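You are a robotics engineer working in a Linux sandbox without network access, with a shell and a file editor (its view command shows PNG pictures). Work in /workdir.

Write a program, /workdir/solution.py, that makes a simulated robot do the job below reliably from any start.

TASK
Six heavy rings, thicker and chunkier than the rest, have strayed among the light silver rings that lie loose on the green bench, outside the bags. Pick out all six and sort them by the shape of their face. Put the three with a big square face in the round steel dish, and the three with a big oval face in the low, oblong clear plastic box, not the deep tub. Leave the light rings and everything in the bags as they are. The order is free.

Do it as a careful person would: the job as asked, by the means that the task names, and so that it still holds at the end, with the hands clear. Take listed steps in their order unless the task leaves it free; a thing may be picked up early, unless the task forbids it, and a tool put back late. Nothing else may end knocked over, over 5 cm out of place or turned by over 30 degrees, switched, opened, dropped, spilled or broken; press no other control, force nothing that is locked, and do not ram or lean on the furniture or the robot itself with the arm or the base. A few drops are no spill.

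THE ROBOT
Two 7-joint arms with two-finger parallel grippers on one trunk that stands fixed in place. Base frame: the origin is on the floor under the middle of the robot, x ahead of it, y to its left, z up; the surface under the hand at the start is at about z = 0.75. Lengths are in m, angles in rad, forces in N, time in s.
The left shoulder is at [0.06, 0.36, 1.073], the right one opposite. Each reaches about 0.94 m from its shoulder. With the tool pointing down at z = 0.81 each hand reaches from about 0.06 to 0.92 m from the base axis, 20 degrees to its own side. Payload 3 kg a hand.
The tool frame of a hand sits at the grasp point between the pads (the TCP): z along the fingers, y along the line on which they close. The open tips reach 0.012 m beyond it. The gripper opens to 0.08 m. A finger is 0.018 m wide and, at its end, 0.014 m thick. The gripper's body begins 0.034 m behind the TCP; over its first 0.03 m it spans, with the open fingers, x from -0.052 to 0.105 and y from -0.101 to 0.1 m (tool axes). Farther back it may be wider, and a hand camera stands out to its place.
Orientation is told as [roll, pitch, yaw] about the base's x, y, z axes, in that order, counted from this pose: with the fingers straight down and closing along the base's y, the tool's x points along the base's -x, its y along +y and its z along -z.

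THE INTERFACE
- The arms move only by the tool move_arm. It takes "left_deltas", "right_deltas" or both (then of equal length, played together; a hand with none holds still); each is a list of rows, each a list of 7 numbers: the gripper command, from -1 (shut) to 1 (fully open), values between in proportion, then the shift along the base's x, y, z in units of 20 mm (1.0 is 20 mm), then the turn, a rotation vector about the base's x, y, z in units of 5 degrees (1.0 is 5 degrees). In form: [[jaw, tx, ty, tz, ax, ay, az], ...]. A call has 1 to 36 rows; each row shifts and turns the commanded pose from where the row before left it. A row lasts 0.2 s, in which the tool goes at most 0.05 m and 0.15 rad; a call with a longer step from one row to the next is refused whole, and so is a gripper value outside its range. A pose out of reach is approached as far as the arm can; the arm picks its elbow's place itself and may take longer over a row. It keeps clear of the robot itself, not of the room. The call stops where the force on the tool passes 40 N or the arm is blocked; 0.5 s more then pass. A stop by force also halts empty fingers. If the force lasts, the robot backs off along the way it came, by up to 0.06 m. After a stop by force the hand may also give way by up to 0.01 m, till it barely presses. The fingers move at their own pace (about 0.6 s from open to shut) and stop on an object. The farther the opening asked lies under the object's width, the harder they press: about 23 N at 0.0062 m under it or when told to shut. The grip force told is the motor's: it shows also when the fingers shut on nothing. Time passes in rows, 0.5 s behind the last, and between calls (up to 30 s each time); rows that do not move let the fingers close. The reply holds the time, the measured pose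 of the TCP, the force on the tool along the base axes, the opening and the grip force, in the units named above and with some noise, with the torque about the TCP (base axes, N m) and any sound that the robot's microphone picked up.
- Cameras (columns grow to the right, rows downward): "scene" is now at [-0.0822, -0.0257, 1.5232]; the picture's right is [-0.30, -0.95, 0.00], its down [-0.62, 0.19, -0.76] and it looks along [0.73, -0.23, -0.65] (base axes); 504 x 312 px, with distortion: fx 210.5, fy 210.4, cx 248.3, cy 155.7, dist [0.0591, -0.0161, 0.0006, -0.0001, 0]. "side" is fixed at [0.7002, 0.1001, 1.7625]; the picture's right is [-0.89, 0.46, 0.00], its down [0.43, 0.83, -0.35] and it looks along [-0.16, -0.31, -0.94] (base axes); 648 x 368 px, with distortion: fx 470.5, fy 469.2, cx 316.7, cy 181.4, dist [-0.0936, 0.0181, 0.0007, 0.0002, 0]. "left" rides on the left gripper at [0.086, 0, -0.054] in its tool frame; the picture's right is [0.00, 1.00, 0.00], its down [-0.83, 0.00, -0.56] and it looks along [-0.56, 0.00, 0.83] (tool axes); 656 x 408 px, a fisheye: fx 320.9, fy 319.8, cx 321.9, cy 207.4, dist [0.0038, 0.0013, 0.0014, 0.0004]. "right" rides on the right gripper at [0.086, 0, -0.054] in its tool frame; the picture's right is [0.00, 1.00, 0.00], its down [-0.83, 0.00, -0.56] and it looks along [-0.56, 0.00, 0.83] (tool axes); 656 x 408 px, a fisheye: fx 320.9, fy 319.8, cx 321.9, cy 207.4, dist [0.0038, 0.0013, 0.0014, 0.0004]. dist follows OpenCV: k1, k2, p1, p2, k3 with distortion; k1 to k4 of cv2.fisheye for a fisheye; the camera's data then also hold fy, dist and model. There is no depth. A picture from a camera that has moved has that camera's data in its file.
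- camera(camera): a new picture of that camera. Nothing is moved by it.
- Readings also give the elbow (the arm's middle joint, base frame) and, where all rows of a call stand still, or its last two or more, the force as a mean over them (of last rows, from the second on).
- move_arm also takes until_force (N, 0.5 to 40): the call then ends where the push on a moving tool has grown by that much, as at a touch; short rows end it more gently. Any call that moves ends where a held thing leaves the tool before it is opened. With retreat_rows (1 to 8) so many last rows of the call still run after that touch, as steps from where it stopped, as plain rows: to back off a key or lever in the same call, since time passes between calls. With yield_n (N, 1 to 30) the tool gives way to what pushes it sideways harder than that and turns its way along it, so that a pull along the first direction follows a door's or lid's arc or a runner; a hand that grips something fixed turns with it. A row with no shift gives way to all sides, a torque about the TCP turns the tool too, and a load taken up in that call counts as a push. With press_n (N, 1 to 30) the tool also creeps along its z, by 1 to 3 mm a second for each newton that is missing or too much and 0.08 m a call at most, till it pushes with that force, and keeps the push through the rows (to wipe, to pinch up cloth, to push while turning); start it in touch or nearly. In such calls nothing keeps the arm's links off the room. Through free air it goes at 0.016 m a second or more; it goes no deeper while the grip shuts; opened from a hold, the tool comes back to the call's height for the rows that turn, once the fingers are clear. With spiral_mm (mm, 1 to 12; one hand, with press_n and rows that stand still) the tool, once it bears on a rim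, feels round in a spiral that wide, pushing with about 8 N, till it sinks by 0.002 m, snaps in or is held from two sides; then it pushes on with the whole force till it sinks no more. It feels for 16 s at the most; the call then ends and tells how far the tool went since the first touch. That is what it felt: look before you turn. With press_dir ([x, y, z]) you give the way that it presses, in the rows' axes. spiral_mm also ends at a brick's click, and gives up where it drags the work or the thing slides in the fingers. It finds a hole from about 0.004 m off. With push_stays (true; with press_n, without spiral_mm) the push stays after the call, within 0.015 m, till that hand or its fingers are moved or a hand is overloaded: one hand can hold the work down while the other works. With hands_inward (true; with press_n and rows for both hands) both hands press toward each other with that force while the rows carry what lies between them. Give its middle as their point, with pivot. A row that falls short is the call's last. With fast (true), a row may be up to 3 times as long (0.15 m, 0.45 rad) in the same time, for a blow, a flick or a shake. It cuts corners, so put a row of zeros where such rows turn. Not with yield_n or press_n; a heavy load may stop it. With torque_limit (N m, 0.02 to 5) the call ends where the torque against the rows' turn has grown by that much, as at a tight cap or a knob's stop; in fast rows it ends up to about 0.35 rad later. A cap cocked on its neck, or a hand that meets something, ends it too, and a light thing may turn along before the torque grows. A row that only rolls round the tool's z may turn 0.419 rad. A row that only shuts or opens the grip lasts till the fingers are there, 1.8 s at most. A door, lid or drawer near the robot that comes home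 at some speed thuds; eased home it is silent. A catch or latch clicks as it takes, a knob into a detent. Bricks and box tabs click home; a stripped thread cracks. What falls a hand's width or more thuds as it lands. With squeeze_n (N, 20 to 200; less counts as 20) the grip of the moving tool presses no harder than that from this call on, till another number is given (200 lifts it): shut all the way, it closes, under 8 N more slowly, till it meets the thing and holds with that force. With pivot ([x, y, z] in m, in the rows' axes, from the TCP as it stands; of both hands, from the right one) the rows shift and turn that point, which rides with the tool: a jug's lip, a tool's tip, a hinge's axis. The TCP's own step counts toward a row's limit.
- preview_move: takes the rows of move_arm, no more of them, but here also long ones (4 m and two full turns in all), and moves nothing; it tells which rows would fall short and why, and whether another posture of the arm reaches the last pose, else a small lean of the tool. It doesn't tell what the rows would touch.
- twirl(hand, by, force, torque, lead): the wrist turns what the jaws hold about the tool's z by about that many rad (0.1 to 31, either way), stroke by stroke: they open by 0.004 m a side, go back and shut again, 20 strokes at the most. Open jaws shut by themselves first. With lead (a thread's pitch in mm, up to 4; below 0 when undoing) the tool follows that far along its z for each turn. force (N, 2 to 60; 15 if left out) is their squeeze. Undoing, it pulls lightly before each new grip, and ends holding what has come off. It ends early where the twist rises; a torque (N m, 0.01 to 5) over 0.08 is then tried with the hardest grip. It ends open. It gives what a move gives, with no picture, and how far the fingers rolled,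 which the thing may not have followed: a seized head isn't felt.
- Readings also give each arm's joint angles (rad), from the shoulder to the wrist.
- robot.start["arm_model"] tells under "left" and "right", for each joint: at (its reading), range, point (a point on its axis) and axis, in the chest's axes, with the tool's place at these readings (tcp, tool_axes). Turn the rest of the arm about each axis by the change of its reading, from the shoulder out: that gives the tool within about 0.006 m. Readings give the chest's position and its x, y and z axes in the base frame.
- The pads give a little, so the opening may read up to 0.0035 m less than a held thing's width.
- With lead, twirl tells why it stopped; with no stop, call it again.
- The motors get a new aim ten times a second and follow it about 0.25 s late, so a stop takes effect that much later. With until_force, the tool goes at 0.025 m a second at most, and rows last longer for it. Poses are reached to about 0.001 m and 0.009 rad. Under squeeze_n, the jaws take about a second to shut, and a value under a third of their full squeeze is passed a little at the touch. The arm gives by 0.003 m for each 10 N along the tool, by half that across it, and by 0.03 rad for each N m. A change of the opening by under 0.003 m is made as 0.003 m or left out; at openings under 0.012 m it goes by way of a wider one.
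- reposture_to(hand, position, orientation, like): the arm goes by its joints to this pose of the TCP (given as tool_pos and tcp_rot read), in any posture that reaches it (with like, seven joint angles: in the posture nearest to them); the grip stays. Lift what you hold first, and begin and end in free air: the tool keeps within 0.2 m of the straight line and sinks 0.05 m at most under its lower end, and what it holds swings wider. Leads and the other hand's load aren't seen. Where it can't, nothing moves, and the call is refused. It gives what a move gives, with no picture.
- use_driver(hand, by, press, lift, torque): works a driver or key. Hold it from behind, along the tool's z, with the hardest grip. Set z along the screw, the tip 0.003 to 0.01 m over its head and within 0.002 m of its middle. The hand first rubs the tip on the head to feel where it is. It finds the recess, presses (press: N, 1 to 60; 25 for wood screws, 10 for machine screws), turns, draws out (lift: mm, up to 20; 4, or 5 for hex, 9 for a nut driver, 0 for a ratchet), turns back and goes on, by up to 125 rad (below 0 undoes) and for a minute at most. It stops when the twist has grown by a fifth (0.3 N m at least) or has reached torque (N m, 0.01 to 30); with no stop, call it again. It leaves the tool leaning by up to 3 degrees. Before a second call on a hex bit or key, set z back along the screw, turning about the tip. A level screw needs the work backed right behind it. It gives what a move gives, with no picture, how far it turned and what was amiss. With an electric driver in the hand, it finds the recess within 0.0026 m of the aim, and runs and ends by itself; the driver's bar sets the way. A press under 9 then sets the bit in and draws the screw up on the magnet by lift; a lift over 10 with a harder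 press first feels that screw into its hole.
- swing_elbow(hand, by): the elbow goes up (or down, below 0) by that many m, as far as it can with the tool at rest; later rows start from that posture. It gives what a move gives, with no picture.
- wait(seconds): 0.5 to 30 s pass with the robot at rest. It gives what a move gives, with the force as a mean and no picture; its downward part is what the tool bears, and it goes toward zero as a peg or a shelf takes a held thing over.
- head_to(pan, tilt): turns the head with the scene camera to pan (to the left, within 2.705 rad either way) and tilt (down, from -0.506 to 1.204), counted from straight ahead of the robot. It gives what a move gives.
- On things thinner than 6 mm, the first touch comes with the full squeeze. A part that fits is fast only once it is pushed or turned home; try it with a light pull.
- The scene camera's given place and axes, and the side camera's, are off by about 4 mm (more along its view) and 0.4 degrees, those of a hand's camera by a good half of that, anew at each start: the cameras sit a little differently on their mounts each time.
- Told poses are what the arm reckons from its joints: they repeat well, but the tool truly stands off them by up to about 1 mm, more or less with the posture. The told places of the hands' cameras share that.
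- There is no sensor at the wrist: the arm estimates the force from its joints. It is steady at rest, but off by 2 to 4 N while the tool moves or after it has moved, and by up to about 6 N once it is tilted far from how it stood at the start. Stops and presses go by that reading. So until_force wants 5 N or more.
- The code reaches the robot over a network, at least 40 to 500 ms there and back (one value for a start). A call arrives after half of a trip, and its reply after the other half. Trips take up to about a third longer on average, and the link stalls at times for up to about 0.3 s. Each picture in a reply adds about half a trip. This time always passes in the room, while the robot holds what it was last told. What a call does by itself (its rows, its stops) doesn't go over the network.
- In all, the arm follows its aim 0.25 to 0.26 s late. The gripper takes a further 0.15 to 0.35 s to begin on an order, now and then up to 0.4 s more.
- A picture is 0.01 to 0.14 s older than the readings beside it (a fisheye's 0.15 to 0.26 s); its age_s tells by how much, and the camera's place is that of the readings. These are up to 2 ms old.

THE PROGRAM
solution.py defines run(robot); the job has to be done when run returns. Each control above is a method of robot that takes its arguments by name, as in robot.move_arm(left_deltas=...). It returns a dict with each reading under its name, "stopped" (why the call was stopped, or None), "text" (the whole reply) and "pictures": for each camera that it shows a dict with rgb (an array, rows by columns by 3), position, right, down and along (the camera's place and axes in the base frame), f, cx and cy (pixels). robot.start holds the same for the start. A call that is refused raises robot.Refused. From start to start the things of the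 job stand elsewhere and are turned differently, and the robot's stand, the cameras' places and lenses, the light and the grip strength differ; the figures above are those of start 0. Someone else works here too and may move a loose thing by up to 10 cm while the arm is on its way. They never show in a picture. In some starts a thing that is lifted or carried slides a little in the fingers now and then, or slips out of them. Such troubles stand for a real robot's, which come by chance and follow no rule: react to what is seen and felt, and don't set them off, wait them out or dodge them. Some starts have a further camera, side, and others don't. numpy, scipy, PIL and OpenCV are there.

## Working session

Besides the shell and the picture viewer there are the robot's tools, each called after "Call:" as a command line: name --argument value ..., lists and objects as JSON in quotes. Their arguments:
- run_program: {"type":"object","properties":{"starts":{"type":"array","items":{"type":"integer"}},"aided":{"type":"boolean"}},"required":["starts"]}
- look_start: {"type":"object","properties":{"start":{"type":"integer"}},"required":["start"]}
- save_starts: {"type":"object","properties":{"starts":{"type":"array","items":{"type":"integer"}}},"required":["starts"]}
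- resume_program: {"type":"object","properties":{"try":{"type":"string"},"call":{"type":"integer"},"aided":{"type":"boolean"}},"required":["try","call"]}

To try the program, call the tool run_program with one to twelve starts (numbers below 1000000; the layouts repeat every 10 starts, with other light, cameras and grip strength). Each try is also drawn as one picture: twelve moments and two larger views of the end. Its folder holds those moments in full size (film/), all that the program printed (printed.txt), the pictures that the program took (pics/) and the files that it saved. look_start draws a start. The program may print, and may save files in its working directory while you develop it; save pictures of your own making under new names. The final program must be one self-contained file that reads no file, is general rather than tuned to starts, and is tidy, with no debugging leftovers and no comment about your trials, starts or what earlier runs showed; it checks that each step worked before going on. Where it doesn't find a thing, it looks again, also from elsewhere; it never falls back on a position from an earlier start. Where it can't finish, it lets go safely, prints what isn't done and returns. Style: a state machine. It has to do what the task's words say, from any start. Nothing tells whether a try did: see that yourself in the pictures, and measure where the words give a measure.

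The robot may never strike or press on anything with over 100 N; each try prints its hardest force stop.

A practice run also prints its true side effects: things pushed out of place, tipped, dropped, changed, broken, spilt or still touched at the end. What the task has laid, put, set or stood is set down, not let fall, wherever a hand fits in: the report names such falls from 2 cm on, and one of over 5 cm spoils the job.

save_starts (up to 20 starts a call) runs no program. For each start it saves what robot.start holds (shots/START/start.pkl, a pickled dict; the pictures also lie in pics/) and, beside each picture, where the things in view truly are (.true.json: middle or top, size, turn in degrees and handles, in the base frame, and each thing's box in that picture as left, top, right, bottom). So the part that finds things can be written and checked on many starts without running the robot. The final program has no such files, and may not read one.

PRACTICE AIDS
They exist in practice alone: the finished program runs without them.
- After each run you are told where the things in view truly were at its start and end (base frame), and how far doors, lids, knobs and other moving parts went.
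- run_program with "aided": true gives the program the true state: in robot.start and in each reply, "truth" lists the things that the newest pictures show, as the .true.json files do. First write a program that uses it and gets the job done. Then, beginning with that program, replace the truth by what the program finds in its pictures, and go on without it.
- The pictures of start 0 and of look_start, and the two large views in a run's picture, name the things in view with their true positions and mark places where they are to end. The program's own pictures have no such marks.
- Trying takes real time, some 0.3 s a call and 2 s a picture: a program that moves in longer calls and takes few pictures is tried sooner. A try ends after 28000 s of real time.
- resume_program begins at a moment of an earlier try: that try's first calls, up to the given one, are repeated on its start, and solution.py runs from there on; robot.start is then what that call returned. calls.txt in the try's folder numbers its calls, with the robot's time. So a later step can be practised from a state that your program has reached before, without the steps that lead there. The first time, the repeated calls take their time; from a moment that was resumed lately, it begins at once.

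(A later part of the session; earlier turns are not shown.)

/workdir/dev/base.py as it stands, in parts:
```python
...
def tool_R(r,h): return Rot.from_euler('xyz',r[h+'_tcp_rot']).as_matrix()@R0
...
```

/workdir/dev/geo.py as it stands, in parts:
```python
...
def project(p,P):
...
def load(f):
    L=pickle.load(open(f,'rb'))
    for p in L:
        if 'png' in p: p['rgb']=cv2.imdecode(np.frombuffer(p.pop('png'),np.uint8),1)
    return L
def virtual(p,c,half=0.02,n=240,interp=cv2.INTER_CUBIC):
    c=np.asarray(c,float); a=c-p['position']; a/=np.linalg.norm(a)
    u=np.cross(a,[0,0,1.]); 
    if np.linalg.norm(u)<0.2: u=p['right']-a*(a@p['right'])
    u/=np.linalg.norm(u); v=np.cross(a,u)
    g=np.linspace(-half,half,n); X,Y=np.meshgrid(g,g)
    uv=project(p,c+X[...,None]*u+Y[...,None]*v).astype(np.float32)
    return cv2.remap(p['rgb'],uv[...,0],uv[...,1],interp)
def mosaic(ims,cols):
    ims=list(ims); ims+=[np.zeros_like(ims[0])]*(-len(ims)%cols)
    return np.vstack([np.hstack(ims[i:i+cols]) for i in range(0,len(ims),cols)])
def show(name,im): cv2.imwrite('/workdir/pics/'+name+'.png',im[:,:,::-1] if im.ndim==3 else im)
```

View /workdir/start0/pics/000_side.png

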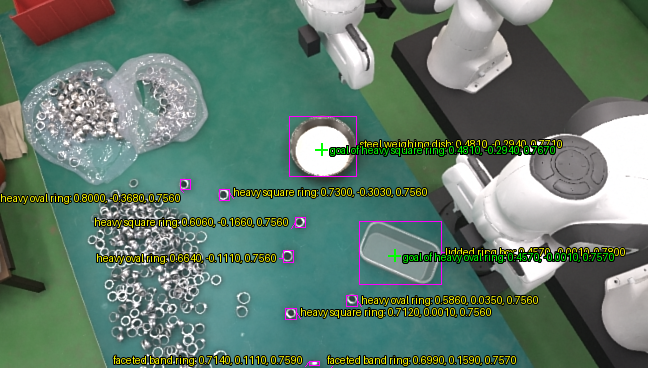

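```bash
cd /workdir && cat > dev/data.py <<'E'
import glob, sys, os
sys.path.insert(0,'/workdir/dev')
from geo import *
RUNS=sorted(glob.glob('/workdir/runs/007_*/log.pkl')+glob.glob('/workdir/runs/008_*/log.pkl'))
def name(f): return f.split('/')[-2].split('start')[1]
E
python -c "
import sys; sys.path.insert(0,'dev')
from data import *
L=load(RUNS[2])
print([ (p['kind']) for p in L])
print({k:(v if k not in('rgb','truth') else '..') for k,v in L[8].items()})
print(L[3]['truth'][:5])
S=[p['rgb'] for p in L if p['kind']=='survey']
show('a',mosaic(S+[L[7]['rgb']],2))
for f in RUNS:
    p=pickle.load(open(f,'rb'))[0]; print(name(f),p['f'],p['fy'],p['cx'],p['cy'],p['dist'],p['model'])
"
```

```text
['survey', 'survey', 'survey', 'survey', 'survey', 'top', 'face', 'top', 'face', 'face', 'grasp', 'cont', 'placed', 'top', 'face', 'face', 'grasp', 'cont', 'placed', 'top', 'face', 'face', 'grasp', 'cont', 'placed', 'top', 'face', 'face', 'grasp', 'cont', 'placed', 'top', 'face', 'face', 'grasp', 'cont', 'placed', 'top', 'face', 'face', 'grasp', 'cont', 'placed']
{'position': array([0.644 , 0.0976, 0.8438]), 'right': array([ 0.7386, -0.6741, -0.0031]), 'down': array([-0.5556, -0.6114,  0.5634]), 'along': array([-0.3816, -0.4145, -0.8262]), 'f': 320.9, 'cx': 321.9, 'cy': 207.4, 'fy': 319.8, 'dist': array([0.0038, 0.0013, 0.0014, 0.0004]), 'model': 'fisheye', 'age_s': 0.202, 'truth': '..', 'cam': 'right', 'kind': 'face', 'tp': array([0.5859, 0.0353, 0.7886]), 'tR': array([[ 0.67295996,  0.73967   , -0.00363166],
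       [ 0.73967824, -0.67295787,  0.00195216],
       [-0.001     , -0.00399999, -0.9999915 ]]), 'w': 0.08, 'thing': {'name': 'heavy oval ring', 'centre': [0.586, 0.035, 0.756], 'size': [0.022, 0.021, 0.016], 'yaw': 30.0, 'tilt': 12, 'foot_top_z': [0.746, 0.767]}, 'rgb': '..'}
[{'name': 'heavy square ring', 'centre': [0.73, -0.303, 0.756], 'size': [0.023, 0.023, 0.015], 'yaw': -140.0, 'tilt': 9, 'foot_top_z': [0.747, 0.765]}, {'name': 'steel weighing dish', 'centre': [0.481, -0.294, 0.771], 'size': [0.15, 0.146, 0.042], 'yaw': -121.0, 'tilt': 0, 'foot_top_z': [0.75, 0.792]}, {'name': 'heavy square ring', 'centre': [0.606, -0.166, 0.756], 'size': [0.021, 0.021, 0.015], 'yaw': -177.0, 'tilt': 10, 'foot_top_z': [0.747, 0.765]}, {'name': 'heavy square ring', 'centre': [0.712, 0.001, 0.756], 'size': [0.02, 0.02, 0.015], 'yaw': 20.0, 'tilt': 11, 'foot_top_z': [0.747, 0.765]}, {'name': 'heavy oval ring', 'centre': [0.8, -0.368, 0.756], 'size': [0.023, 0.022, 0.016], 'yaw': -151.0, 'tilt': 11, 'foot_top_z': [0.746, 0.767]}]
1 320.9 319.8 321.9 207.4 [0.0038 0.0013 0.0014 0.0004] fisheye
3 320.9 319.8 321.9 207.4 [0.0038 0.0013 0.0014 0.0004] fisheye
20 320.9 319.8 321.9 207.4 [0.0038 0.0013 0.0014 0.0004] fisheye
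21 320.9 319.8 321.9 207.4 [0.0038 0.0013 0.0014 0.0004] fisheye
22 320.9 319.8 321.9 207.4 [0.0038 0.0013 0.0014 0.0004] fisheye
23 320.9 319.8 321.9 207.4 [0.0038 0.0013 0.0014 0.0004] fisheye
24 320.9 319.8 321.9 207.4 [0.0038 0.0013 0.0014 0.0004] fisheye
25 320.9 319.8 321.9 207.4 [0.0038 0.0013 0.0014 0.0004] fisheye
26 320.9 319.8 321.9 207.4 [0.0038 0.0013 0.0014 0.0004] fisheye
27 320.9 319.8 321.9 207.4 [0.0038 0.0013 0.0014 0.0004] fisheye
28 320.9 319.8 321.9 207.4 [0.0038 0.0013 0.0014 0.0004] fisheye
29 320.9 319.8 321.9 207.4 [0.0038 0.0013 0.0014 0.0004] fisheye
32 320.9 319.8 321.9 207.4 [0.0038 0.0013 0.0014 0.0004] fisheye
34 320.9 319.8 321.9 207.4 [0.0038 0.0013 0.0014 0.0004] fisheye
```

View /workdir/pics/a.png

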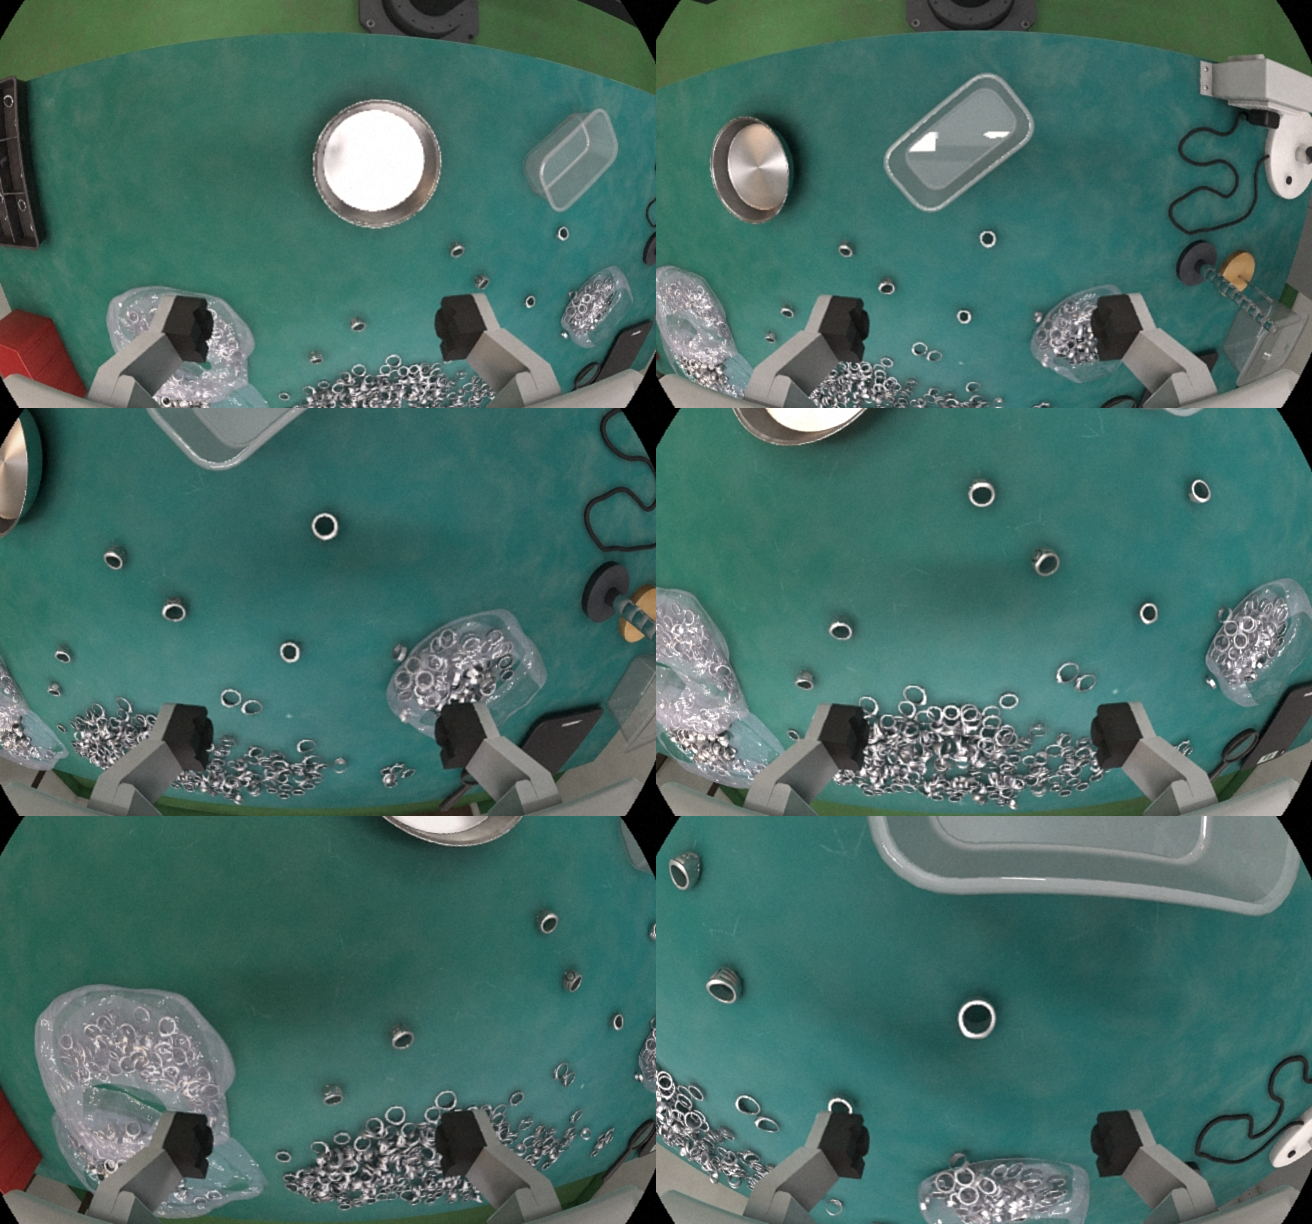

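```bash
cd /workdir && cat > dev/t1.py <<'E'
import sys; sys.path.insert(0,'dev')
from data import *
ims=[]
for f in RUNS:
    L=load(f)
    S=np.array([p['rgb'] for p in L if p['kind']=='survey'])
    m=np.median(S,0).astype(np.uint8)
    ims.append(cv2.resize(np.hstack([m[280:390,140:230],m[280:390,415:505]]),None,fx=2,fy=2,interpolation=cv2.INTER_CUBIC))
show('a',mosaic(ims,4))
E
python dev/t1.py
```

```text
(no output)
```

View /workdir/pics/a.png

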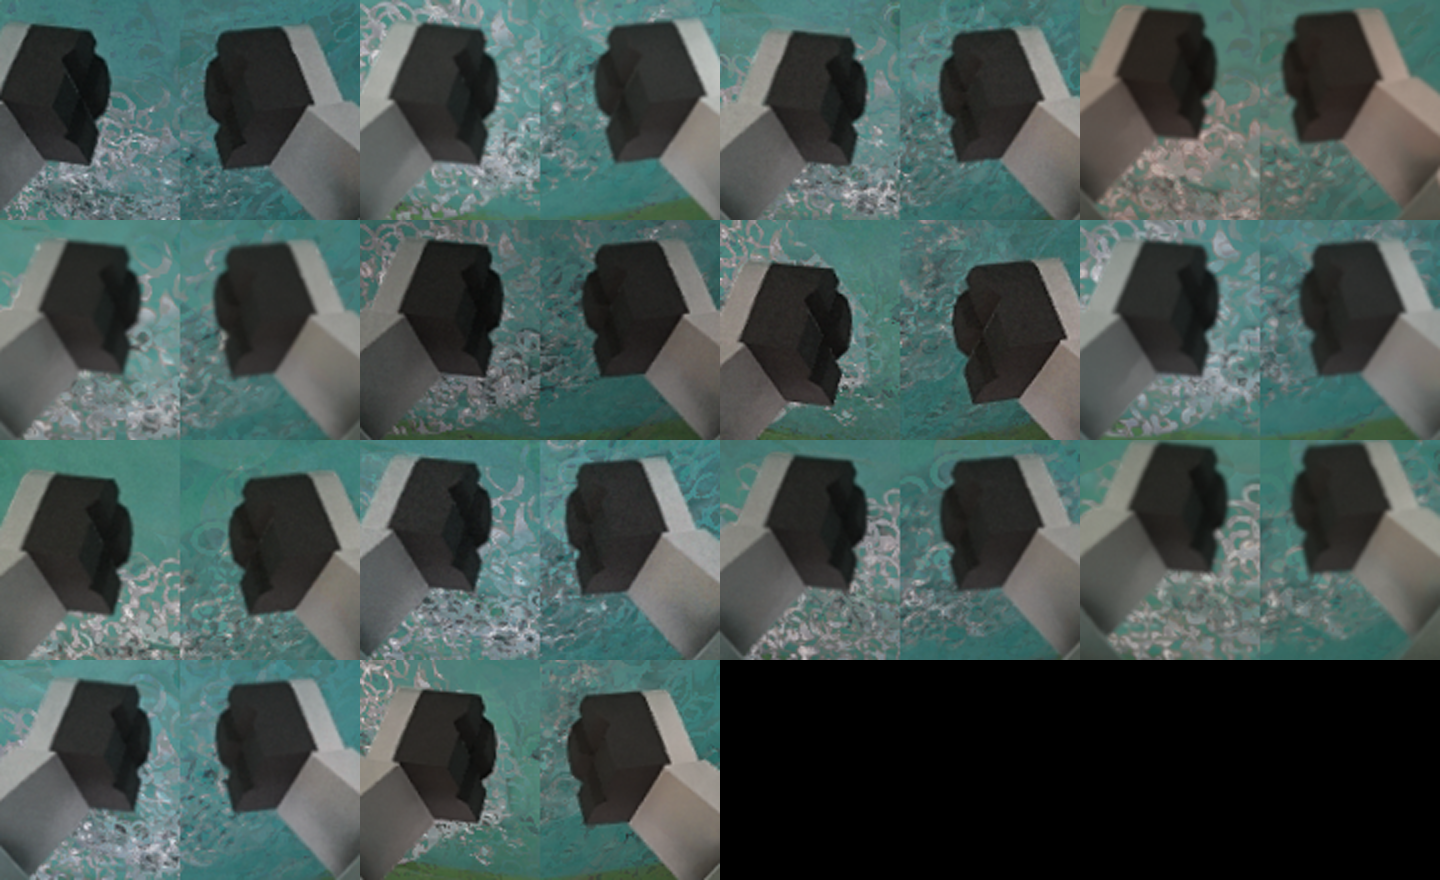

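```bash
cd /workdir && cat > dev/t1.py <<'E'
import sys; sys.path.insert(0,'dev')
from data import *
from scipy.optimize import least_squares
def pads(S):
    m=np.median(S,0).astype(np.float32).max(-1)
    m=cv2.GaussianBlur(m,(0,0),1.0)
    out=[]
    for u0,u1 in((125,235),(410,520)):
        w=m[270:385,u0:u1]
        lo=np.percentile(w,10); hi=np.percentile(w,60)
        k=(w<lo+0.4*(hi-lo)).astype(np.uint8)
        k=cv2.morphologyEx(k,cv2.MORPH_OPEN,np.ones((7,7),np.uint8))
        n,lab,st,ce=cv2.connectedComponentsWithStats(k)
        i=1+np.argmax(st[1:,4]); out.append((ce[i][0]+u0,ce[i][1]+270,st[i,4]))
    return np.array(out)
for f in RUNS:
    L=load(f)
    S=np.array([p['rgb'] for p in L if p['kind']=='survey'])
    c=pads(S)
    p=L[0]; tR=p['tR']; cam=(p['position']-p['tp'])@tR
    def res(x):
        q=dict(p); q['position']=p['position']+tR@x
        P=p['tp']+np.array([[0,0.0455,0.0035],[0,-0.0455,0.0035]])@tR.T
        uv=project(q,P); uv=uv[np.argsort(uv[:,0])]
        return (uv-c[:,:2]).ravel()
    r=least_squares(res,[0,0,0],x_scale=1e-3)
    print(name(f),np.round(c,1).tolist(),np.round(cam,4),np.round(r.x*1000,1),np.round(r.fun,1))
E
python dev/t1.py
```

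```text
1 [[168.6, 325.6, 2760.0], [451.7, 327.3, 2747.0]] [ 0.0862 -0.0011 -0.0552] [-2.9  5.5  4.8] [ 0.1 -0.8  0.1  0.8]
3 [[183.3, 325.5, 2774.0], [467.1, 324.1, 2739.0]] [ 0.0869 -0.0002 -0.0551] [-4.2 -1.2  4.3] [ 0.  -0.1  0.   0.1]
20 [[189.2, 327.8, 2482.0], [457.9, 325.9, 2433.0]] [ 0.085  -0.0003 -0.0544] [ 3.2 -0.3  0.3] [ 0.1 -0.6  0.1  0.6]
21 [[184.5, 315.1, 2333.0], [448.3, 316.6, 2321.0]] [ 0.0844  0.0006 -0.0556] [ 2.8  1.7 -2.8] [-0.   0.1 -0.  -0.1]
22 [[186.0, 322.1, 2430.0], [454.8, 323.1, 2388.0]] [ 0.0869 -0.     -0.055 ] [ 0.3  0.4 -0. ] [-0.1  0.7 -0.1 -0.7]
23 [[186.8, 322.7, 2558.0], [460.0, 322.8, 2543.0]] [ 0.0865 -0.0002 -0.0555] [-0.9 -0.3  1.5] [-0.   0.2 -0.  -0.2]
24 [[179.5, 335.6, 2862.0], [466.9, 334.2, 2832.0]] [ 0.0842  0.0004 -0.0556] [-0.7 -0.8  7.7] [ 0.  -0.4  0.1  0.4]
25 [[184.8, 322.7, 2535.0], [458.4, 322.4, 2497.0]] [ 0.0863  0.0009 -0.0555] [-0.8 -1.   1.6] [-0.  0. -0. -0.]
26 [[180.1, 330.5, 2763.0], [464.6, 330.1, 2759.0]] [ 0.0853  0.0006 -0.0556] [-1.6 -0.6  6.2] [ 0.  -0.1  0.   0.1]
27 [[181.4, 320.7, 2461.0], [450.6, 321.9, 2474.0]] [ 0.0849 -0.0002 -0.0551] [ 1.8  2.1 -0.4] [-0.   0.1 -0.  -0.1]
28 [[189.5, 319.8, 2444.0], [458.1, 320.0, 2444.0]] [ 0.0868  0.0001 -0.0553] [-0.2 -0.9 -0.6] [-0.   0.2 -0.  -0.2]
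29 [[190.3, 312.4, 2319.0], [453.0, 312.1, 2272.0]] [ 0.085   0.0004 -0.056 ] [ 1.9  0.1 -3.5] [ 0.  -0.1  0.   0.1]
32 [[191.4, 321.6, 2376.0], [455.7, 321.5, 2338.0]] [ 0.0869 -0.0008 -0.0557] [ 1.6  0.3 -1. ] [ 0. -0.  0.  0.]
34 [[183.9, 326.6, 2451.0], [451.6, 327.4, 2445.0]] [ 0.0851  0.0001 -0.0552] [3.5 1.7 1. ] [ 0. -0.  0.  0.]
```

```bash
cd /workdir && cat > dev/t2.py <<'E'
import sys; sys.path.insert(0,'dev')
from data import *
ims=[]
for f in RUNS:
    L=load(f)
    for p in L:
        if p['kind']=='top':
            im=virtual(p,p['thing']['centre'],0.02,110).copy()
            ims.append(im)
show('a',mosaic(ims,14))
E
python dev/t2.py
```

```text
(no output)
```

View /workdir/pics/a.png

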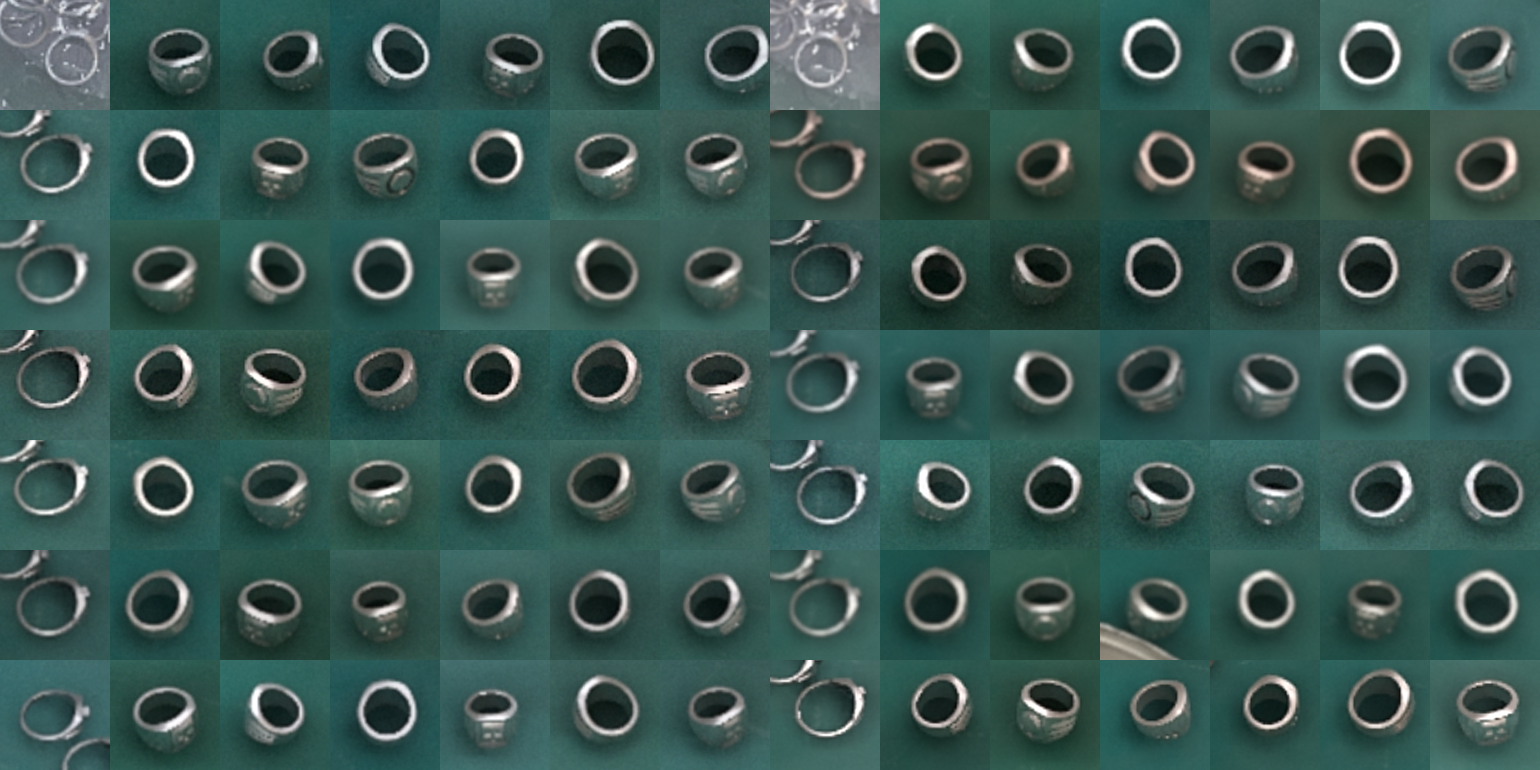

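```bash
cd /workdir && cat > dev/t1.py <<'E'
import sys; sys.path.insert(0,'dev')
from data import *
from base import tool_R
import pickle
for n in (0,1,3,4,9):
    s=pickle.load(open(f'shots/{n}/start.pkl','rb'))
    for h in('left','right'):
        p=s['pictures'][h]; R=tool_R(s,h)
        print(n,h,np.round((p['position']-s[h+'_tool_pos'])@R,4),np.round(p['along']@R,4),np.round(p['right']@R,4))
L=load(RUNS[0])
for p in L[:12]: print(p['kind'],np.round((p['position']-p['tp'])@p['tR'],4),np.round(p['along']@p['tR'],4),np.round(p['right']@p['tR'],4))
E
python dev/t1.py
```

```text
0 left [ 0.0853  0.0003 -0.0549] [-0.5625  0.0009  0.8269] [ 1.3e-03  1.0e+00 -1.0e-04]
0 right [ 0.086  -0.0008 -0.055 ] [-0.5635  0.0012  0.8261] [ 1.4e-03  1.0e+00 -5.0e-04]
1 left [ 0.0853  0.0011 -0.0546] [-5.633e-01  3.000e-04  8.263e-01] [-9.0e-04  1.0e+00 -1.1e-03]
1 right [ 0.0857 -0.001  -0.0557] [-5.635e-01  3.000e-04  8.262e-01] [ 2.e-04  1.e+00 -1.e-04]
3 left [ 0.0848 -0.0003 -0.0549] [-0.5624  0.0017  0.8269] [ 8.0e-04  1.0e+00 -1.5e-03]
3 right [ 0.0862 -0.0001 -0.0556] [-0.5624  0.0013  0.8268] [ 5.0e-04  1.0e+00 -1.2e-03]
4 left [ 0.0866  0.0003 -0.0547] [-5.620e-01  5.000e-04  8.272e-01] [ 7.e-04  1.e+00 -1.e-04]
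4 right [ 0.0847 -0.0001 -0.0555] [-5.612e-01  7.000e-04  8.277e-01] [ 9.e-04  1.e+00 -2.e-04]
9 left [ 0.0863 -0.0007 -0.0548] [-0.564  -0.0013  0.8258] [-1.7e-03  1.0e+00  5.0e-04]
9 right [ 0.0851  0.0008 -0.0554] [-0.5635 -0.0011  0.8261] [-1.5e-03  1.0e+00  3.0e-04]
survey [ 0.0862 -0.0011 -0.0552] [-0.564  -0.0016  0.8258] [3.0e-04 1.0e+00 2.2e-03]
survey [ 0.0862 -0.0012 -0.0552] [-0.5622  0.0032  0.827 ] [ 9.0e-04  1.0e+00 -3.3e-03]
survey [ 0.086  -0.001  -0.0548] [-5.633e-01  2.000e-04  8.262e-01] [-5.e-04  1.e+00 -5.e-04]
survey [ 0.0854 -0.0025 -0.0549] [-5.619e-01 -8.000e-04  8.272e-01] [-2.4e-03  1.0e+00 -7.0e-04]
survey [ 0.086  -0.0015 -0.0553] [-0.5633 -0.0018  0.8263] [-7.0e-04  1.0e+00  1.8e-03]
top [ 0.085  -0.0018 -0.0545] [-5.625e-01 -3.000e-04  8.268e-01] [-4.0000e-04  1.0001e+00  1.0000e-04]
face [ 0.0861  0.0012 -0.0556] [-5.621e-01 -4.000e-04  8.270e-01] [-5.e-04  1.e+00  2.e-04]
top [ 0.0858 -0.001  -0.0557] [-0.5623  0.0023  0.827 ] [ 2.7e-03  1.0e+00 -9.0e-04]
face [ 0.086  -0.0008 -0.0551] [-5.621e-01 -6.000e-04  8.271e-01] [-8.0000e-04  1.0001e+00  2.0000e-04]
face [ 0.0864 -0.0004 -0.0558] [-0.5633 -0.0009  0.8264] [-2.100e-03  9.999e-01 -3.000e-04]
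grasp [ 0.086  -0.0011 -0.0557] [-5.626e-01  4.000e-04  8.267e-01] [ 6.0000e-04  1.0001e+00 -0.0000e+00]
cont [ 0.0862 -0.0008 -0.0559] [-0.5622  0.0026  0.827 ] [ 0.0017  1.0001 -0.002 ]
```

```bash
cd /workdir && cat > dev/pc.py <<'E'
import math
import numpy as np, cv2
from scipy.optimize import minimize, least_squares
BENCH=0.75
RIM_Z=0.7605
RIM_TILT=0.35
def unit(a):
    a=np.asarray(a,float)
    return np.stack([np.cos(a),np.sin(a),np.zeros_like(a)],-1)
class View:
    def __init__(s,p,shift=np.zeros(3)):
        s.axes=np.array([p['right'],p['down'],p['along']],float)
        s.eye=np.array(p['position'],float)+shift@s.axes
        s.focal=np.array([p['f'],p['fy']]); s.centre=np.array([p['cx'],p['cy']]); s.dist=np.array(p['dist'])
        s.rgb=p['rgb']
        lin=cv2.GaussianBlur(p['rgb'].astype(np.float32),(0,0),0.6)
        s.log=np.log(lin+12)
        s.red=np.ascontiguousarray(s.log[...,0])
    def pixels(s,P):
        d=(np.asarray(P)-s.eye)@s.axes.T
        r=np.hypot(d[...,0],d[...,1])+1e-9
        t=np.arctan2(r,d[...,2]); t2=t*t; k=s.dist
        scale=t*(1+t2*(k[0]+t2*(k[1]+t2*(k[2]+t2*k[3]))))/r
        return s.centre+s.focal*d[...,:2]*scale[...,None]
    def sample(s,im,P):
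        uv=s.pixels(P).astype(np.float32); shape=uv.shape[:-1]
        uv=uv.reshape(-1,shape[-1],2)
        out=[cv2.remap(im,np.ascontiguousarray(uv[i:i+30000]),None,cv2.INTER_LINEAR,borderMode=cv2.BORDER_CONSTANT) for i in range(0,len(uv),30000)]
        return np.concatenate(out).reshape(shape+im.shape[2:])
AROUND=np.linspace(0,2*math.pi,28,endpoint=False)
def rim_points(x,y,r,f,tilt=RIM_TILT,z=RIM_Z):
    x,y,r,f,tilt,z=[np.asarray(a,float)[...,None] for a in np.broadcast_arrays(x,y,r,f,tilt,z)]
    a,b=r*np.cos(AROUND),r*np.sin(AROUND)
    h=a*np.cos(tilt)
    return np.stack([x+h*np.cos(f)-b*np.sin(f),y+h*np.sin(f)+b*np.cos(f),z+a*np.sin(tilt)],-1)
def rim_score(v,x,y,r,f,tilt=RIM_TILT,z=RIM_Z,gap=0.0026):
    on,inner,outer=[v.sample(v.red,rim_points(x,y,r+d,f,tilt,z)) for d in(0,-gap,gap)]
    return (np.tanh((on-inner)/1.2)+0.6*np.tanh((on-outer)/1.2)).mean(-1)
def fit_rim(v,xy,span=0.008):
    g=np.arange(-span,span+1e-6,0.0016)
    X,Y,R,F=[a.ravel() for a in np.meshgrid(xy[0]+g,xy[1]+g,[0.0085,0.0098],np.arange(8)*math.pi/4)]
    s=rim_score(v,X,Y,R,F); best=None
    for i in np.argsort(-s)[:3]:
        q=np.array([X[i],Y[i],R[i],F[i]]); step=np.array([0.0008,0.0008,0.0005,0.3])
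        G=np.array(np.meshgrid(*[[-1,0,1]]*4)).reshape(4,-1).T
        for it in range(14):
            Q=q+G*step; t=rim_score(v,*Q.T); j=np.argmax(t)
            if j==40: step=step/2
            q=Q[j]
        if best is None or t[j]>best[0]: best=(t[j],q)
    return best
E
cat > dev/t3.py <<'E'
import sys,time; sys.path.insert(0,'dev')
from data import *
from pc import *
import pc
ims=[];out=[]
for f in RUNS:
    L=load(f)
    for p in L:
        if p['kind']=='top':
            v=View(p); t0=time.time(); s,q=fit_rim(v,p['thing']['centre'],0.0112); t=p['thing']
            out.append((name(f),t['name'],s,q[2],(math.degrees(q[3])-t['yaw']+180)%360-180))
            p2=dict(p); im=cv2.resize(p['rgb'],None,fx=3,fy=3,interpolation=cv2.INTER_CUBIC)
            uv=(v.pixels(rim_points(*q))+0.5)*3-0.5
            for k,(a,b) in enumerate(uv): cv2.circle(im,(int(round(a)),int(round(b))),3 if k==0 else 1,(255,0,0),-1)
            c=uv.mean(0).astype(int); ims.append(cv2.resize(cv2.getRectSubPix(im,(190,190),(float(c[0]),float(c[1]))),(110,110),interpolation=cv2.INTER_AREA))
    print(name(f),[(round(float(o[2]),2),round(o[3]*1000,1).item(),round(o[4])) for o in out[-7:]],round(time.time()-t0,3))
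show('a',mosaic(ims,14))
E
python dev/t3.py
```

```text
1 [(0.48, 9.0, -14), (1.07, 9.4, 0), (1.18, 8.9, -3), (1.33, 9.6, 9), (1.11, 9.2, 6), (1.38, 10.5, 7), (1.24, 10.5, -1)] 0.048
3 [(0.42, 9.1, -21), (1.35, 8.9, 6), (1.11, 9.3, 1), (1.38, 9.5, -1), (1.1, 10.6, -5), (1.31, 10.1, -7), (0.88, 10.4, -9)] 0.048
20 [(0.98, 11.3, -12), (1.4, 9.3, -14), (1.0, 8.8, 2), (0.96, 10.0, -4), (1.36, 8.7, -7), (1.0, 10.1, -4), (1.01, 9.2, 0)] 0.048
21 [(0.92, 10.7, -4), (0.89, 8.9, 0), (1.03, 8.4, -3), (1.24, 8.9, 0), (0.95, 8.6, -1), (1.28, 10.1, 3), (1.1, 9.9, -4)] 0.041
22 [(0.92, 11.1, -3), (1.02, 10.0, -1), (1.17, 9.1, 8), (1.35, 9.7, -9), (0.82, 8.2, 0), (1.19, 10.1, 4), (0.91, 8.8, 1)] 0.044
23 [(0.92, 11.3, -2), (1.37, 8.8, 10), (1.13, 9.2, -2), (1.41, 9.4, 0), (1.14, 10.4, -5), (1.34, 10.0, -10), (0.92, 10.3, -7)] 0.043
24 [(1.0, 11.9, -13), (1.25, 9.8, -10), (1.14, 9.8, 0), (1.09, 9.8, -5), (1.37, 9.2, -12), (1.24, 11.0, -13), (1.03, 10.6, -1)] 0.043
25 [(0.93, 11.3, -9), (0.85, 8.4, 5), (1.22, 9.3, 3), (0.91, 10.4, -8), (0.95, 9.5, 3), (1.27, 10.3, 5), (1.26, 9.3, 0)] 0.049
26 [(0.96, 11.6, -4), (1.38, 9.6, 8), (0.99, 10.5, 2), (0.97, 9.5, -1), (1.28, 9.2, -15), (1.02, 10.7, -7), (0.87, 9.2, -4)] 0.048
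27 [(1.02, 11.2, -11), (1.26, 8.5, -2), (1.34, 9.3, -17), (1.11, 10.0, 2), (1.03, 8.5, 4), (1.23, 10.3, -7), (1.24, 9.9, 12)] 0.046
28 [(0.94, 11.0, 1), (1.24, 10.4, -15), (1.11, 10.1, 1), (0.97, 8.2, 1), (0.98, 9.2, -7), (1.27, 9.8, -10), (1.12, 9.3, -10)] 0.047
29 [(0.86, 10.8, -4), (1.23, 9.9, -1), (0.86, 8.8, 1), (0.98, 8.7, 0), (1.29, 8.9, 1), (0.81, 7.9, -3), (1.31, 9.8, -6)] 0.046
32 [(0.74, 10.5, -6), (1.13, 10.0, -1), (1.25, 9.1, 9), (1.38, 9.6, -2), (0.93, 8.1, -1), (1.24, 10.3, 10), (0.97, 8.9, -4)] 0.048
34 [(1.01, 11.1, -5), (1.25, 9.3, -3), (1.15, 9.4, 4), (1.1, 9.3, -6), (1.36, 9.0, -23), (1.22, 10.6, -15), (0.99, 10.1, 3)] 0.045
```

View /workdir/pics/a.png

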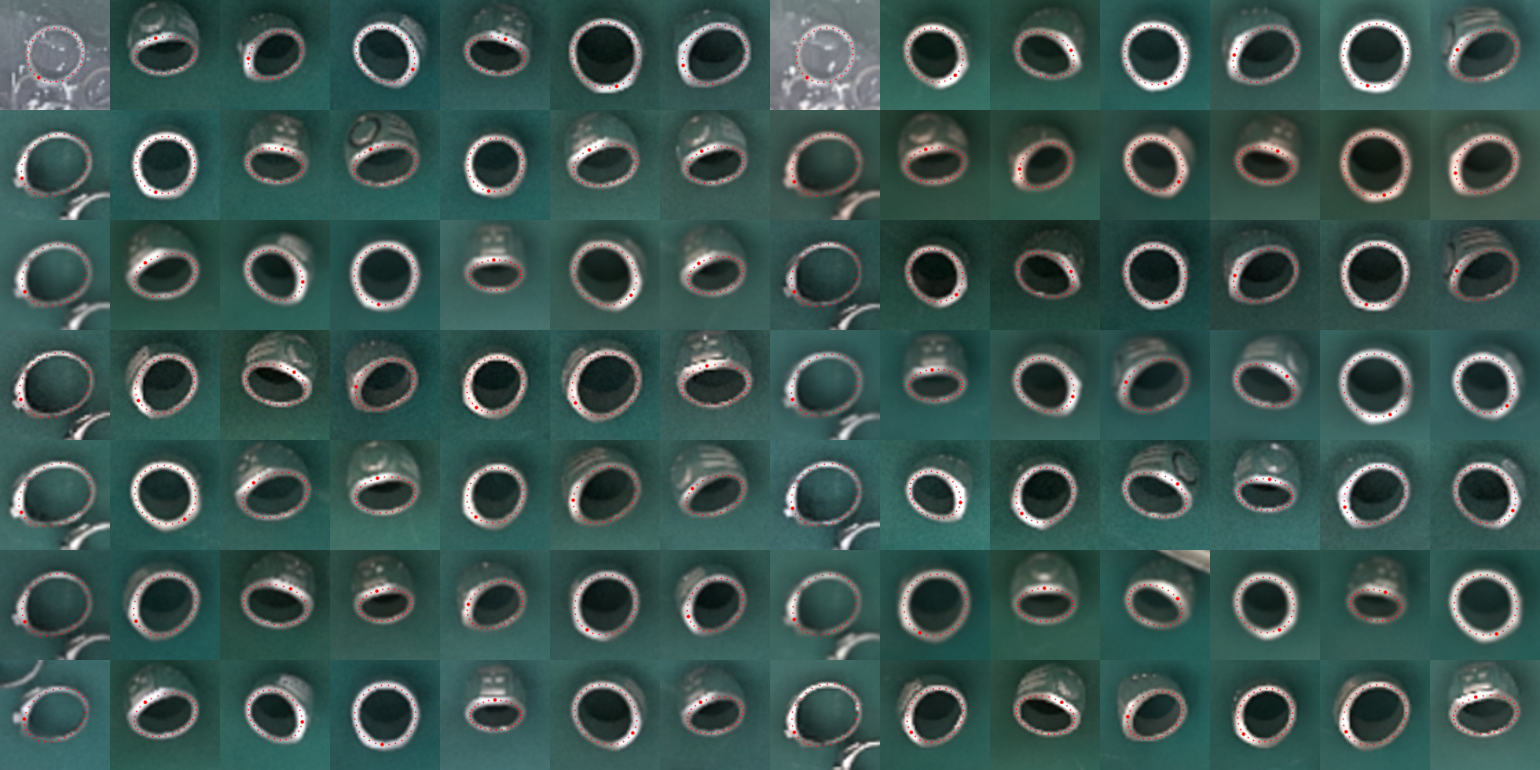

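```bash
cd /workdir && cat > dev/t4.py <<'E'
import sys,time; sys.path.insert(0,'dev')
from data import *
from pc import *
from scipy.spatial.transform import Rotation as Rot
exec(open('dev/t1.py').read().split('for n in')[0])
def pads(S):
    m=np.median(S,0).astype(np.float32).max(-1)
    m=cv2.GaussianBlur(m,(0,0),1.0)
    out=[]
    for u0,u1 in((125,235),(410,520)):
        w=m[270:385,u0:u1]
        lo=np.percentile(w,10); hi=np.percentile(w,60)
        k=(w<lo+0.4*(hi-lo)).astype(np.uint8)
        k=cv2.morphologyEx(k,cv2.MORPH_OPEN,np.ones((7,7),np.uint8))
        n,lab,st,ce=cv2.connectedComponentsWithStats(k)
        i=1+np.argmax(st[1:,4]); out.append((ce[i][0]+u0,ce[i][1]+270))
    return np.array(out)
D={}
for f in RUNS:
    L=load(f); obs=[]
    c=pads(np.array([p['rgb'] for p in L if p['kind']=='survey']))
    for p in L:
        if p['kind'] in('cont','placed'): continue
        v=View(p)
        for t in p['truth']:
            if 'heavy' not in t['name'] or abs(t['centre'][2]-0.756)>0.0015: continue
            if p['kind']!='survey' and (t['centre']!=p['thing']['centre']): continue
            u=v.pixels(np.array(t['centre']))
            if not(60<u[0]<600 and 25<u[1]<270) and p['kind']=='survey': continue
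            s,q=fit_rim(v,t['centre'],0.0112)
            if s<0.6: continue
            obs.append(dict(kind=p['kind'],eye=v.eye,axes=v.axes,uv=v.pixels(np.array([q[0],q[1],RIM_Z])),t=t,q=q,s=s))
    D[name(f)]=(obs,c)
pickle.dump((D,{k:L[0][k] for k in L[0] if k not in('truth',)}),open('dev/obs.pkl','wb'))
E
python dev/t4.py; cat > dev/t5.py <<'E'
import sys,time; sys.path.insert(0,'dev')
from data import *
from pc import *
from scipy.spatial.transform import Rotation as Rot
D,p0=pickle.load(open('dev/obs.pkl','rb')); v=View(p0)
def res(obs,x,g):
    out=[]
    for o in obs:
        v.axes=Rot.from_rotvec(x[3:]).as_matrix()@o['axes']; v.eye=o['eye']+x[:3]@o['axes']
        P=np.array(o['t']['centre'])+unit(math.radians(o['t']['yaw']))*g[0]; P[2]=g[1]
        out.append((v.pixels(P)-o['uv'])/320*np.linalg.norm(P-v.eye)*1000)
    return np.concatenate(out)
names=list(D)
def allres(X): return np.concatenate([res(D[n][0],X[2+6*i:8+6*i],X[:2]) for i,n in enumerate(names)]+[X[2:].reshape(-1,6)[:,3:].ravel()/0.004*0.5])
from scipy.sparse import lil_matrix
X0=np.zeros(2+6*len(names)); X0[1]=RIM_Z
m=len(allres(X0)); S=lil_matrix((m,len(X0))); S[:,:2]=1; k=0
for i,n in enumerate(names): S[k:k+2*len(D[n][0]),2+6*i:8+6*i]=1; k+=2*len(D[n][0])
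for i in range(len(names)): S[k+3*i:k+3*i+3,5+6*i:8+6*i]=1
r=least_squares(allres,X0,jac_sparsity=S,loss='soft_l1',x_scale=1e-3,max_nfev=15)
print(r.x[:2],np.std(r.fun))
A=np.array([[0,1,0],[-0.8264,0,-0.5630],[-0.5630,0,0.8264]])
for i,n in enumerate(names):
    c=D[n][1]
    def pr(x):
        v.axes=A; v.eye=np.array([0.086,0,-0.055])+x@A
        return (v.pixels(np.array([[0,-0.0455,0.0035],[0,0.0455,0.0035]]))-c).ravel()
    e=least_squares(pr,[0,0,0],x_scale=1e-3).x
    x=r.x[2+6*i:8+6*i]
    print(n,len(D[n][0]),np.round(x[:3]*1000,1),np.round(np.degrees(x[3:]),2),'pad',np.round(e*1000,1),'diff',np.round((e-x[:3])*1000,1),np.round(np.std(res(D[n][0],x,r.x[:2])),2))
E
python dev/t5.py
```

```text
[-0.00127937  0.76178858] 1.0504008083441791
1 30 [3.2 0.5 4.6] [ 0.29 -0.67 -0.23] pad [ 4.3 -0.2  5.3] diff [ 1.1 -0.7  0.7] 1.29
3 33 [-1.2  1.   5.7] [ 0.05  0.   -0.04] pad [-1.2  0.4  5.3] diff [-0.1 -0.7 -0.4] 0.57
20 35 [-2.  -1.2 -0.2] [ 0.24 -0.74 -0.09] pad [-0.7 -2.5 -0.4] diff [ 1.4 -1.3 -0.2] 1.27
21 28 [ 1.6  0.9 -2.8] [ 0.25 -0.04  0.22] pad [ 2.1  0.6 -3.4] diff [ 0.5 -0.3 -0.6] 0.72
22 26 [ 1.4 -0.3  0.6] [0.12 0.54 0.24] pad [ 0.6 -1.  -0.7] diff [-0.9 -0.7 -1.3] 0.81
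23 35 [-1.1 -0.8  1.9] [ 0.26 -0.16  0.16] pad [-0.5 -0.4  1. ] diff [ 0.5  0.3 -0.9] 0.86
24 40 [ 0.1 -1.7  6.6] [-0.01 -0.1   0.04] pad [-0.5 -2.4  7.5] diff [-0.6 -0.7  0.9] 1.19
25 29 [-0.3 -1.   1.5] [ 0.24 -0.08 -0.03] pad [ 0.1 -0.3  1.2] diff [ 0.4  0.7 -0.3] 1.25
26 27 [-0.1 -1.2  3.5] [-0.16 -0.01 -0.24] pad [-0.2 -1.3  6. ] diff [-0.1 -0.1  2.5] 1.43
27 36 [ 2.7 -0.9 -2.3] [ 0.17  0.02 -0.29] pad [ 2.2 -0.5 -0.7] diff [-0.4  0.4  1.6] 1.14
28 34 [-1.1  0.4  1.3] [0.28 0.12 0.01] pad [-0.7 -0.1 -1. ] diff [ 0.4 -0.5 -2.3] 1.33
29 30 [ 0.1  2.  -4.5] [-0.26  0.14  0.01] pad [ 0.1  1.7 -4.2] diff [-0.  -0.3  0.4] 0.63
32 30 [-0.8 -0.7 -2.1] [ 0.28 -0.23  0.06] pad [-0.6 -1.3 -2.7] diff [ 0.2 -0.6 -0.6] 0.93
34 43 [ 1.2 -1.6 -1.1] [-0.19 -0.25  0.08] pad [ 1.6 -2.6 -0.8] diff [ 0.3 -1.1  0.3] 1.01
```

```bash
cd /workdir && sed -i 's/RIM_Z=0.7605/RIM_Z=0.7618/' dev/pc.py && cat >> dev/pc.py <<'E'
MOUNT=np.array([0.086,0,-0.055])
MOUNT_AXES=np.array([[0,1,0],[-0.8264,0,-0.5630],[-0.5630,0,0.8264]])
def calibrate(pics):
    m=cv2.GaussianBlur(np.median([p['rgb'] for p in pics],0).astype(np.float32).max(-1),(0,0),1.0)
    c=[]
    for u0,u1 in((125,235),(410,520)):
        w=m[270:385,u0:u1]
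        lo=np.percentile(w,10); hi=np.percentile(w,60)
        k=cv2.morphologyEx((w<lo+0.4*(hi-lo)).astype(np.uint8),cv2.MORPH_OPEN,np.ones((7,7),np.uint8))
        n,lab,st,ce=cv2.connectedComponentsWithStats(k)
        c.append(ce[1+np.argmax(st[1:,4])]+(u0,270))
    v=View(pics[0]); v.axes=MOUNT_AXES
    def pr(x):
        v.eye=MOUNT+x@MOUNT_AXES
        return (v.pixels(np.array([[0,-0.0455,0.0035],[0,0.0455,0.0035]]))-c).ravel()
    return least_squares(pr,[0,0,0],x_scale=1e-3).x
def face_patch(v,q,half=0.011,n=45,im=None):
    x,y,r,f=q; lean=0.18
    out=unit(f); side=unit(f+math.pi/2); up=np.array([0,0,math.cos(lean)])-out*math.sin(lean)
    c=np.array([x,y,0.7582])+out*(r+0.0030)
    g=np.linspace(-half,half,n)
    return v.sample(v.rgb if im is None else im,c+g[None,:,None]*side-g[:,None,None]*up)
E
cat > dev/t6.py <<'E'
import sys,time; sys.path.insert(0,'dev')
from data import *
from pc import *
F=[]
for f in RUNS:
    L=load(f); sh=calibrate([p for p in L if p['kind']=='survey'])
    for p in L:
        if p['kind'] in('face','grasp','top') and 'heavy' in p['thing']['name']:
            v=View(p,sh); t=p['thing']; s,q=fit_rim(v,t['centre'],0.0048)
            d=v.eye-t['centre']; off=(math.atan2(d[1],d[0])-math.radians(t['yaw'])+math.pi)%(2*math.pi)-math.pi
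            if abs(off)>1.0: continue
            P={k:p[k] for k in p if k!='truth'}
            u=v.pixels(np.array(t['centre'])).astype(int)
            P['rgb']=p['rgb'][max(0,u[1]-90):u[1]+90,max(0,u[0]-90):u[0]+90].copy(); P['cx']-=max(0,u[0]-90); P['cy']-=max(0,u[1]-90)
            F.append(dict(run=name(f),p=P,sh=sh,q=q,s=s,off=off,el=math.atan2(d[2],math.hypot(*d[:2])),dist=np.linalg.norm(d),t=t,kind=p['kind'],df=(math.degrees(q[3])-t['yaw']+180)%360-180))
pickle.dump(F,open('dev/faces.pkl','wb'))
print(len(F),np.percentile([f['df'] for f in F],[0,5,50,95,100]),np.percentile([f['s'] for f in F],[0,5,50,95,100]))
for k in('face','grasp','top'):
    G=[f for f in F if f['kind']==k]; print(k,len(G),np.round(np.percentile([f['el'] for f in G],[0,50,100]),2),np.round(np.percentile([f['dist'] for f in G],[0,50,100]),3))
E
python dev/t6.py; cat > dev/t7.py <<'E'
import sys,time; sys.path.insert(0,'dev')
from data import *
from pc import *
F=pickle.load(open('dev/faces.pkl','rb'))
ims=[]
for c in('square','oval'):
    G=[f for f in F if c in f['t']['name'] and f['kind']!='top' and abs(f['off'])<0.25]
    G=[G[i] for i in np.linspace(0,len(G)-1,48).astype(int)]
    G.sort(key=lambda f:f['t']['size'])
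    for f in G:
        a=face_patch(View(f['p'],f['sh']),f['q'],n=120).astype(float)
        lo,hi=np.percentile(a,1),np.percentile(a[30:],99.5); ims.append(np.clip((a-lo)/(hi-lo)*255,0,255).astype(np.uint8))
show('a',mosaic(ims,12))
E
python dev/t7.py
```

```text
275 [-1.67548236e+02 -7.67216699e+00 -5.54424667e-03  9.88514083e+00
  1.76382568e+02] [0.08340168 0.55102376 0.8831566  1.1005003  1.20350552]
face 168 [0.69 0.82 0.96] [0.099 0.117 0.135]
grasp 77 [0.58 0.63 0.77] [0.1   0.107 0.112]
top 30 [0.94 1.   1.01] [0.165 0.178 0.182]
```

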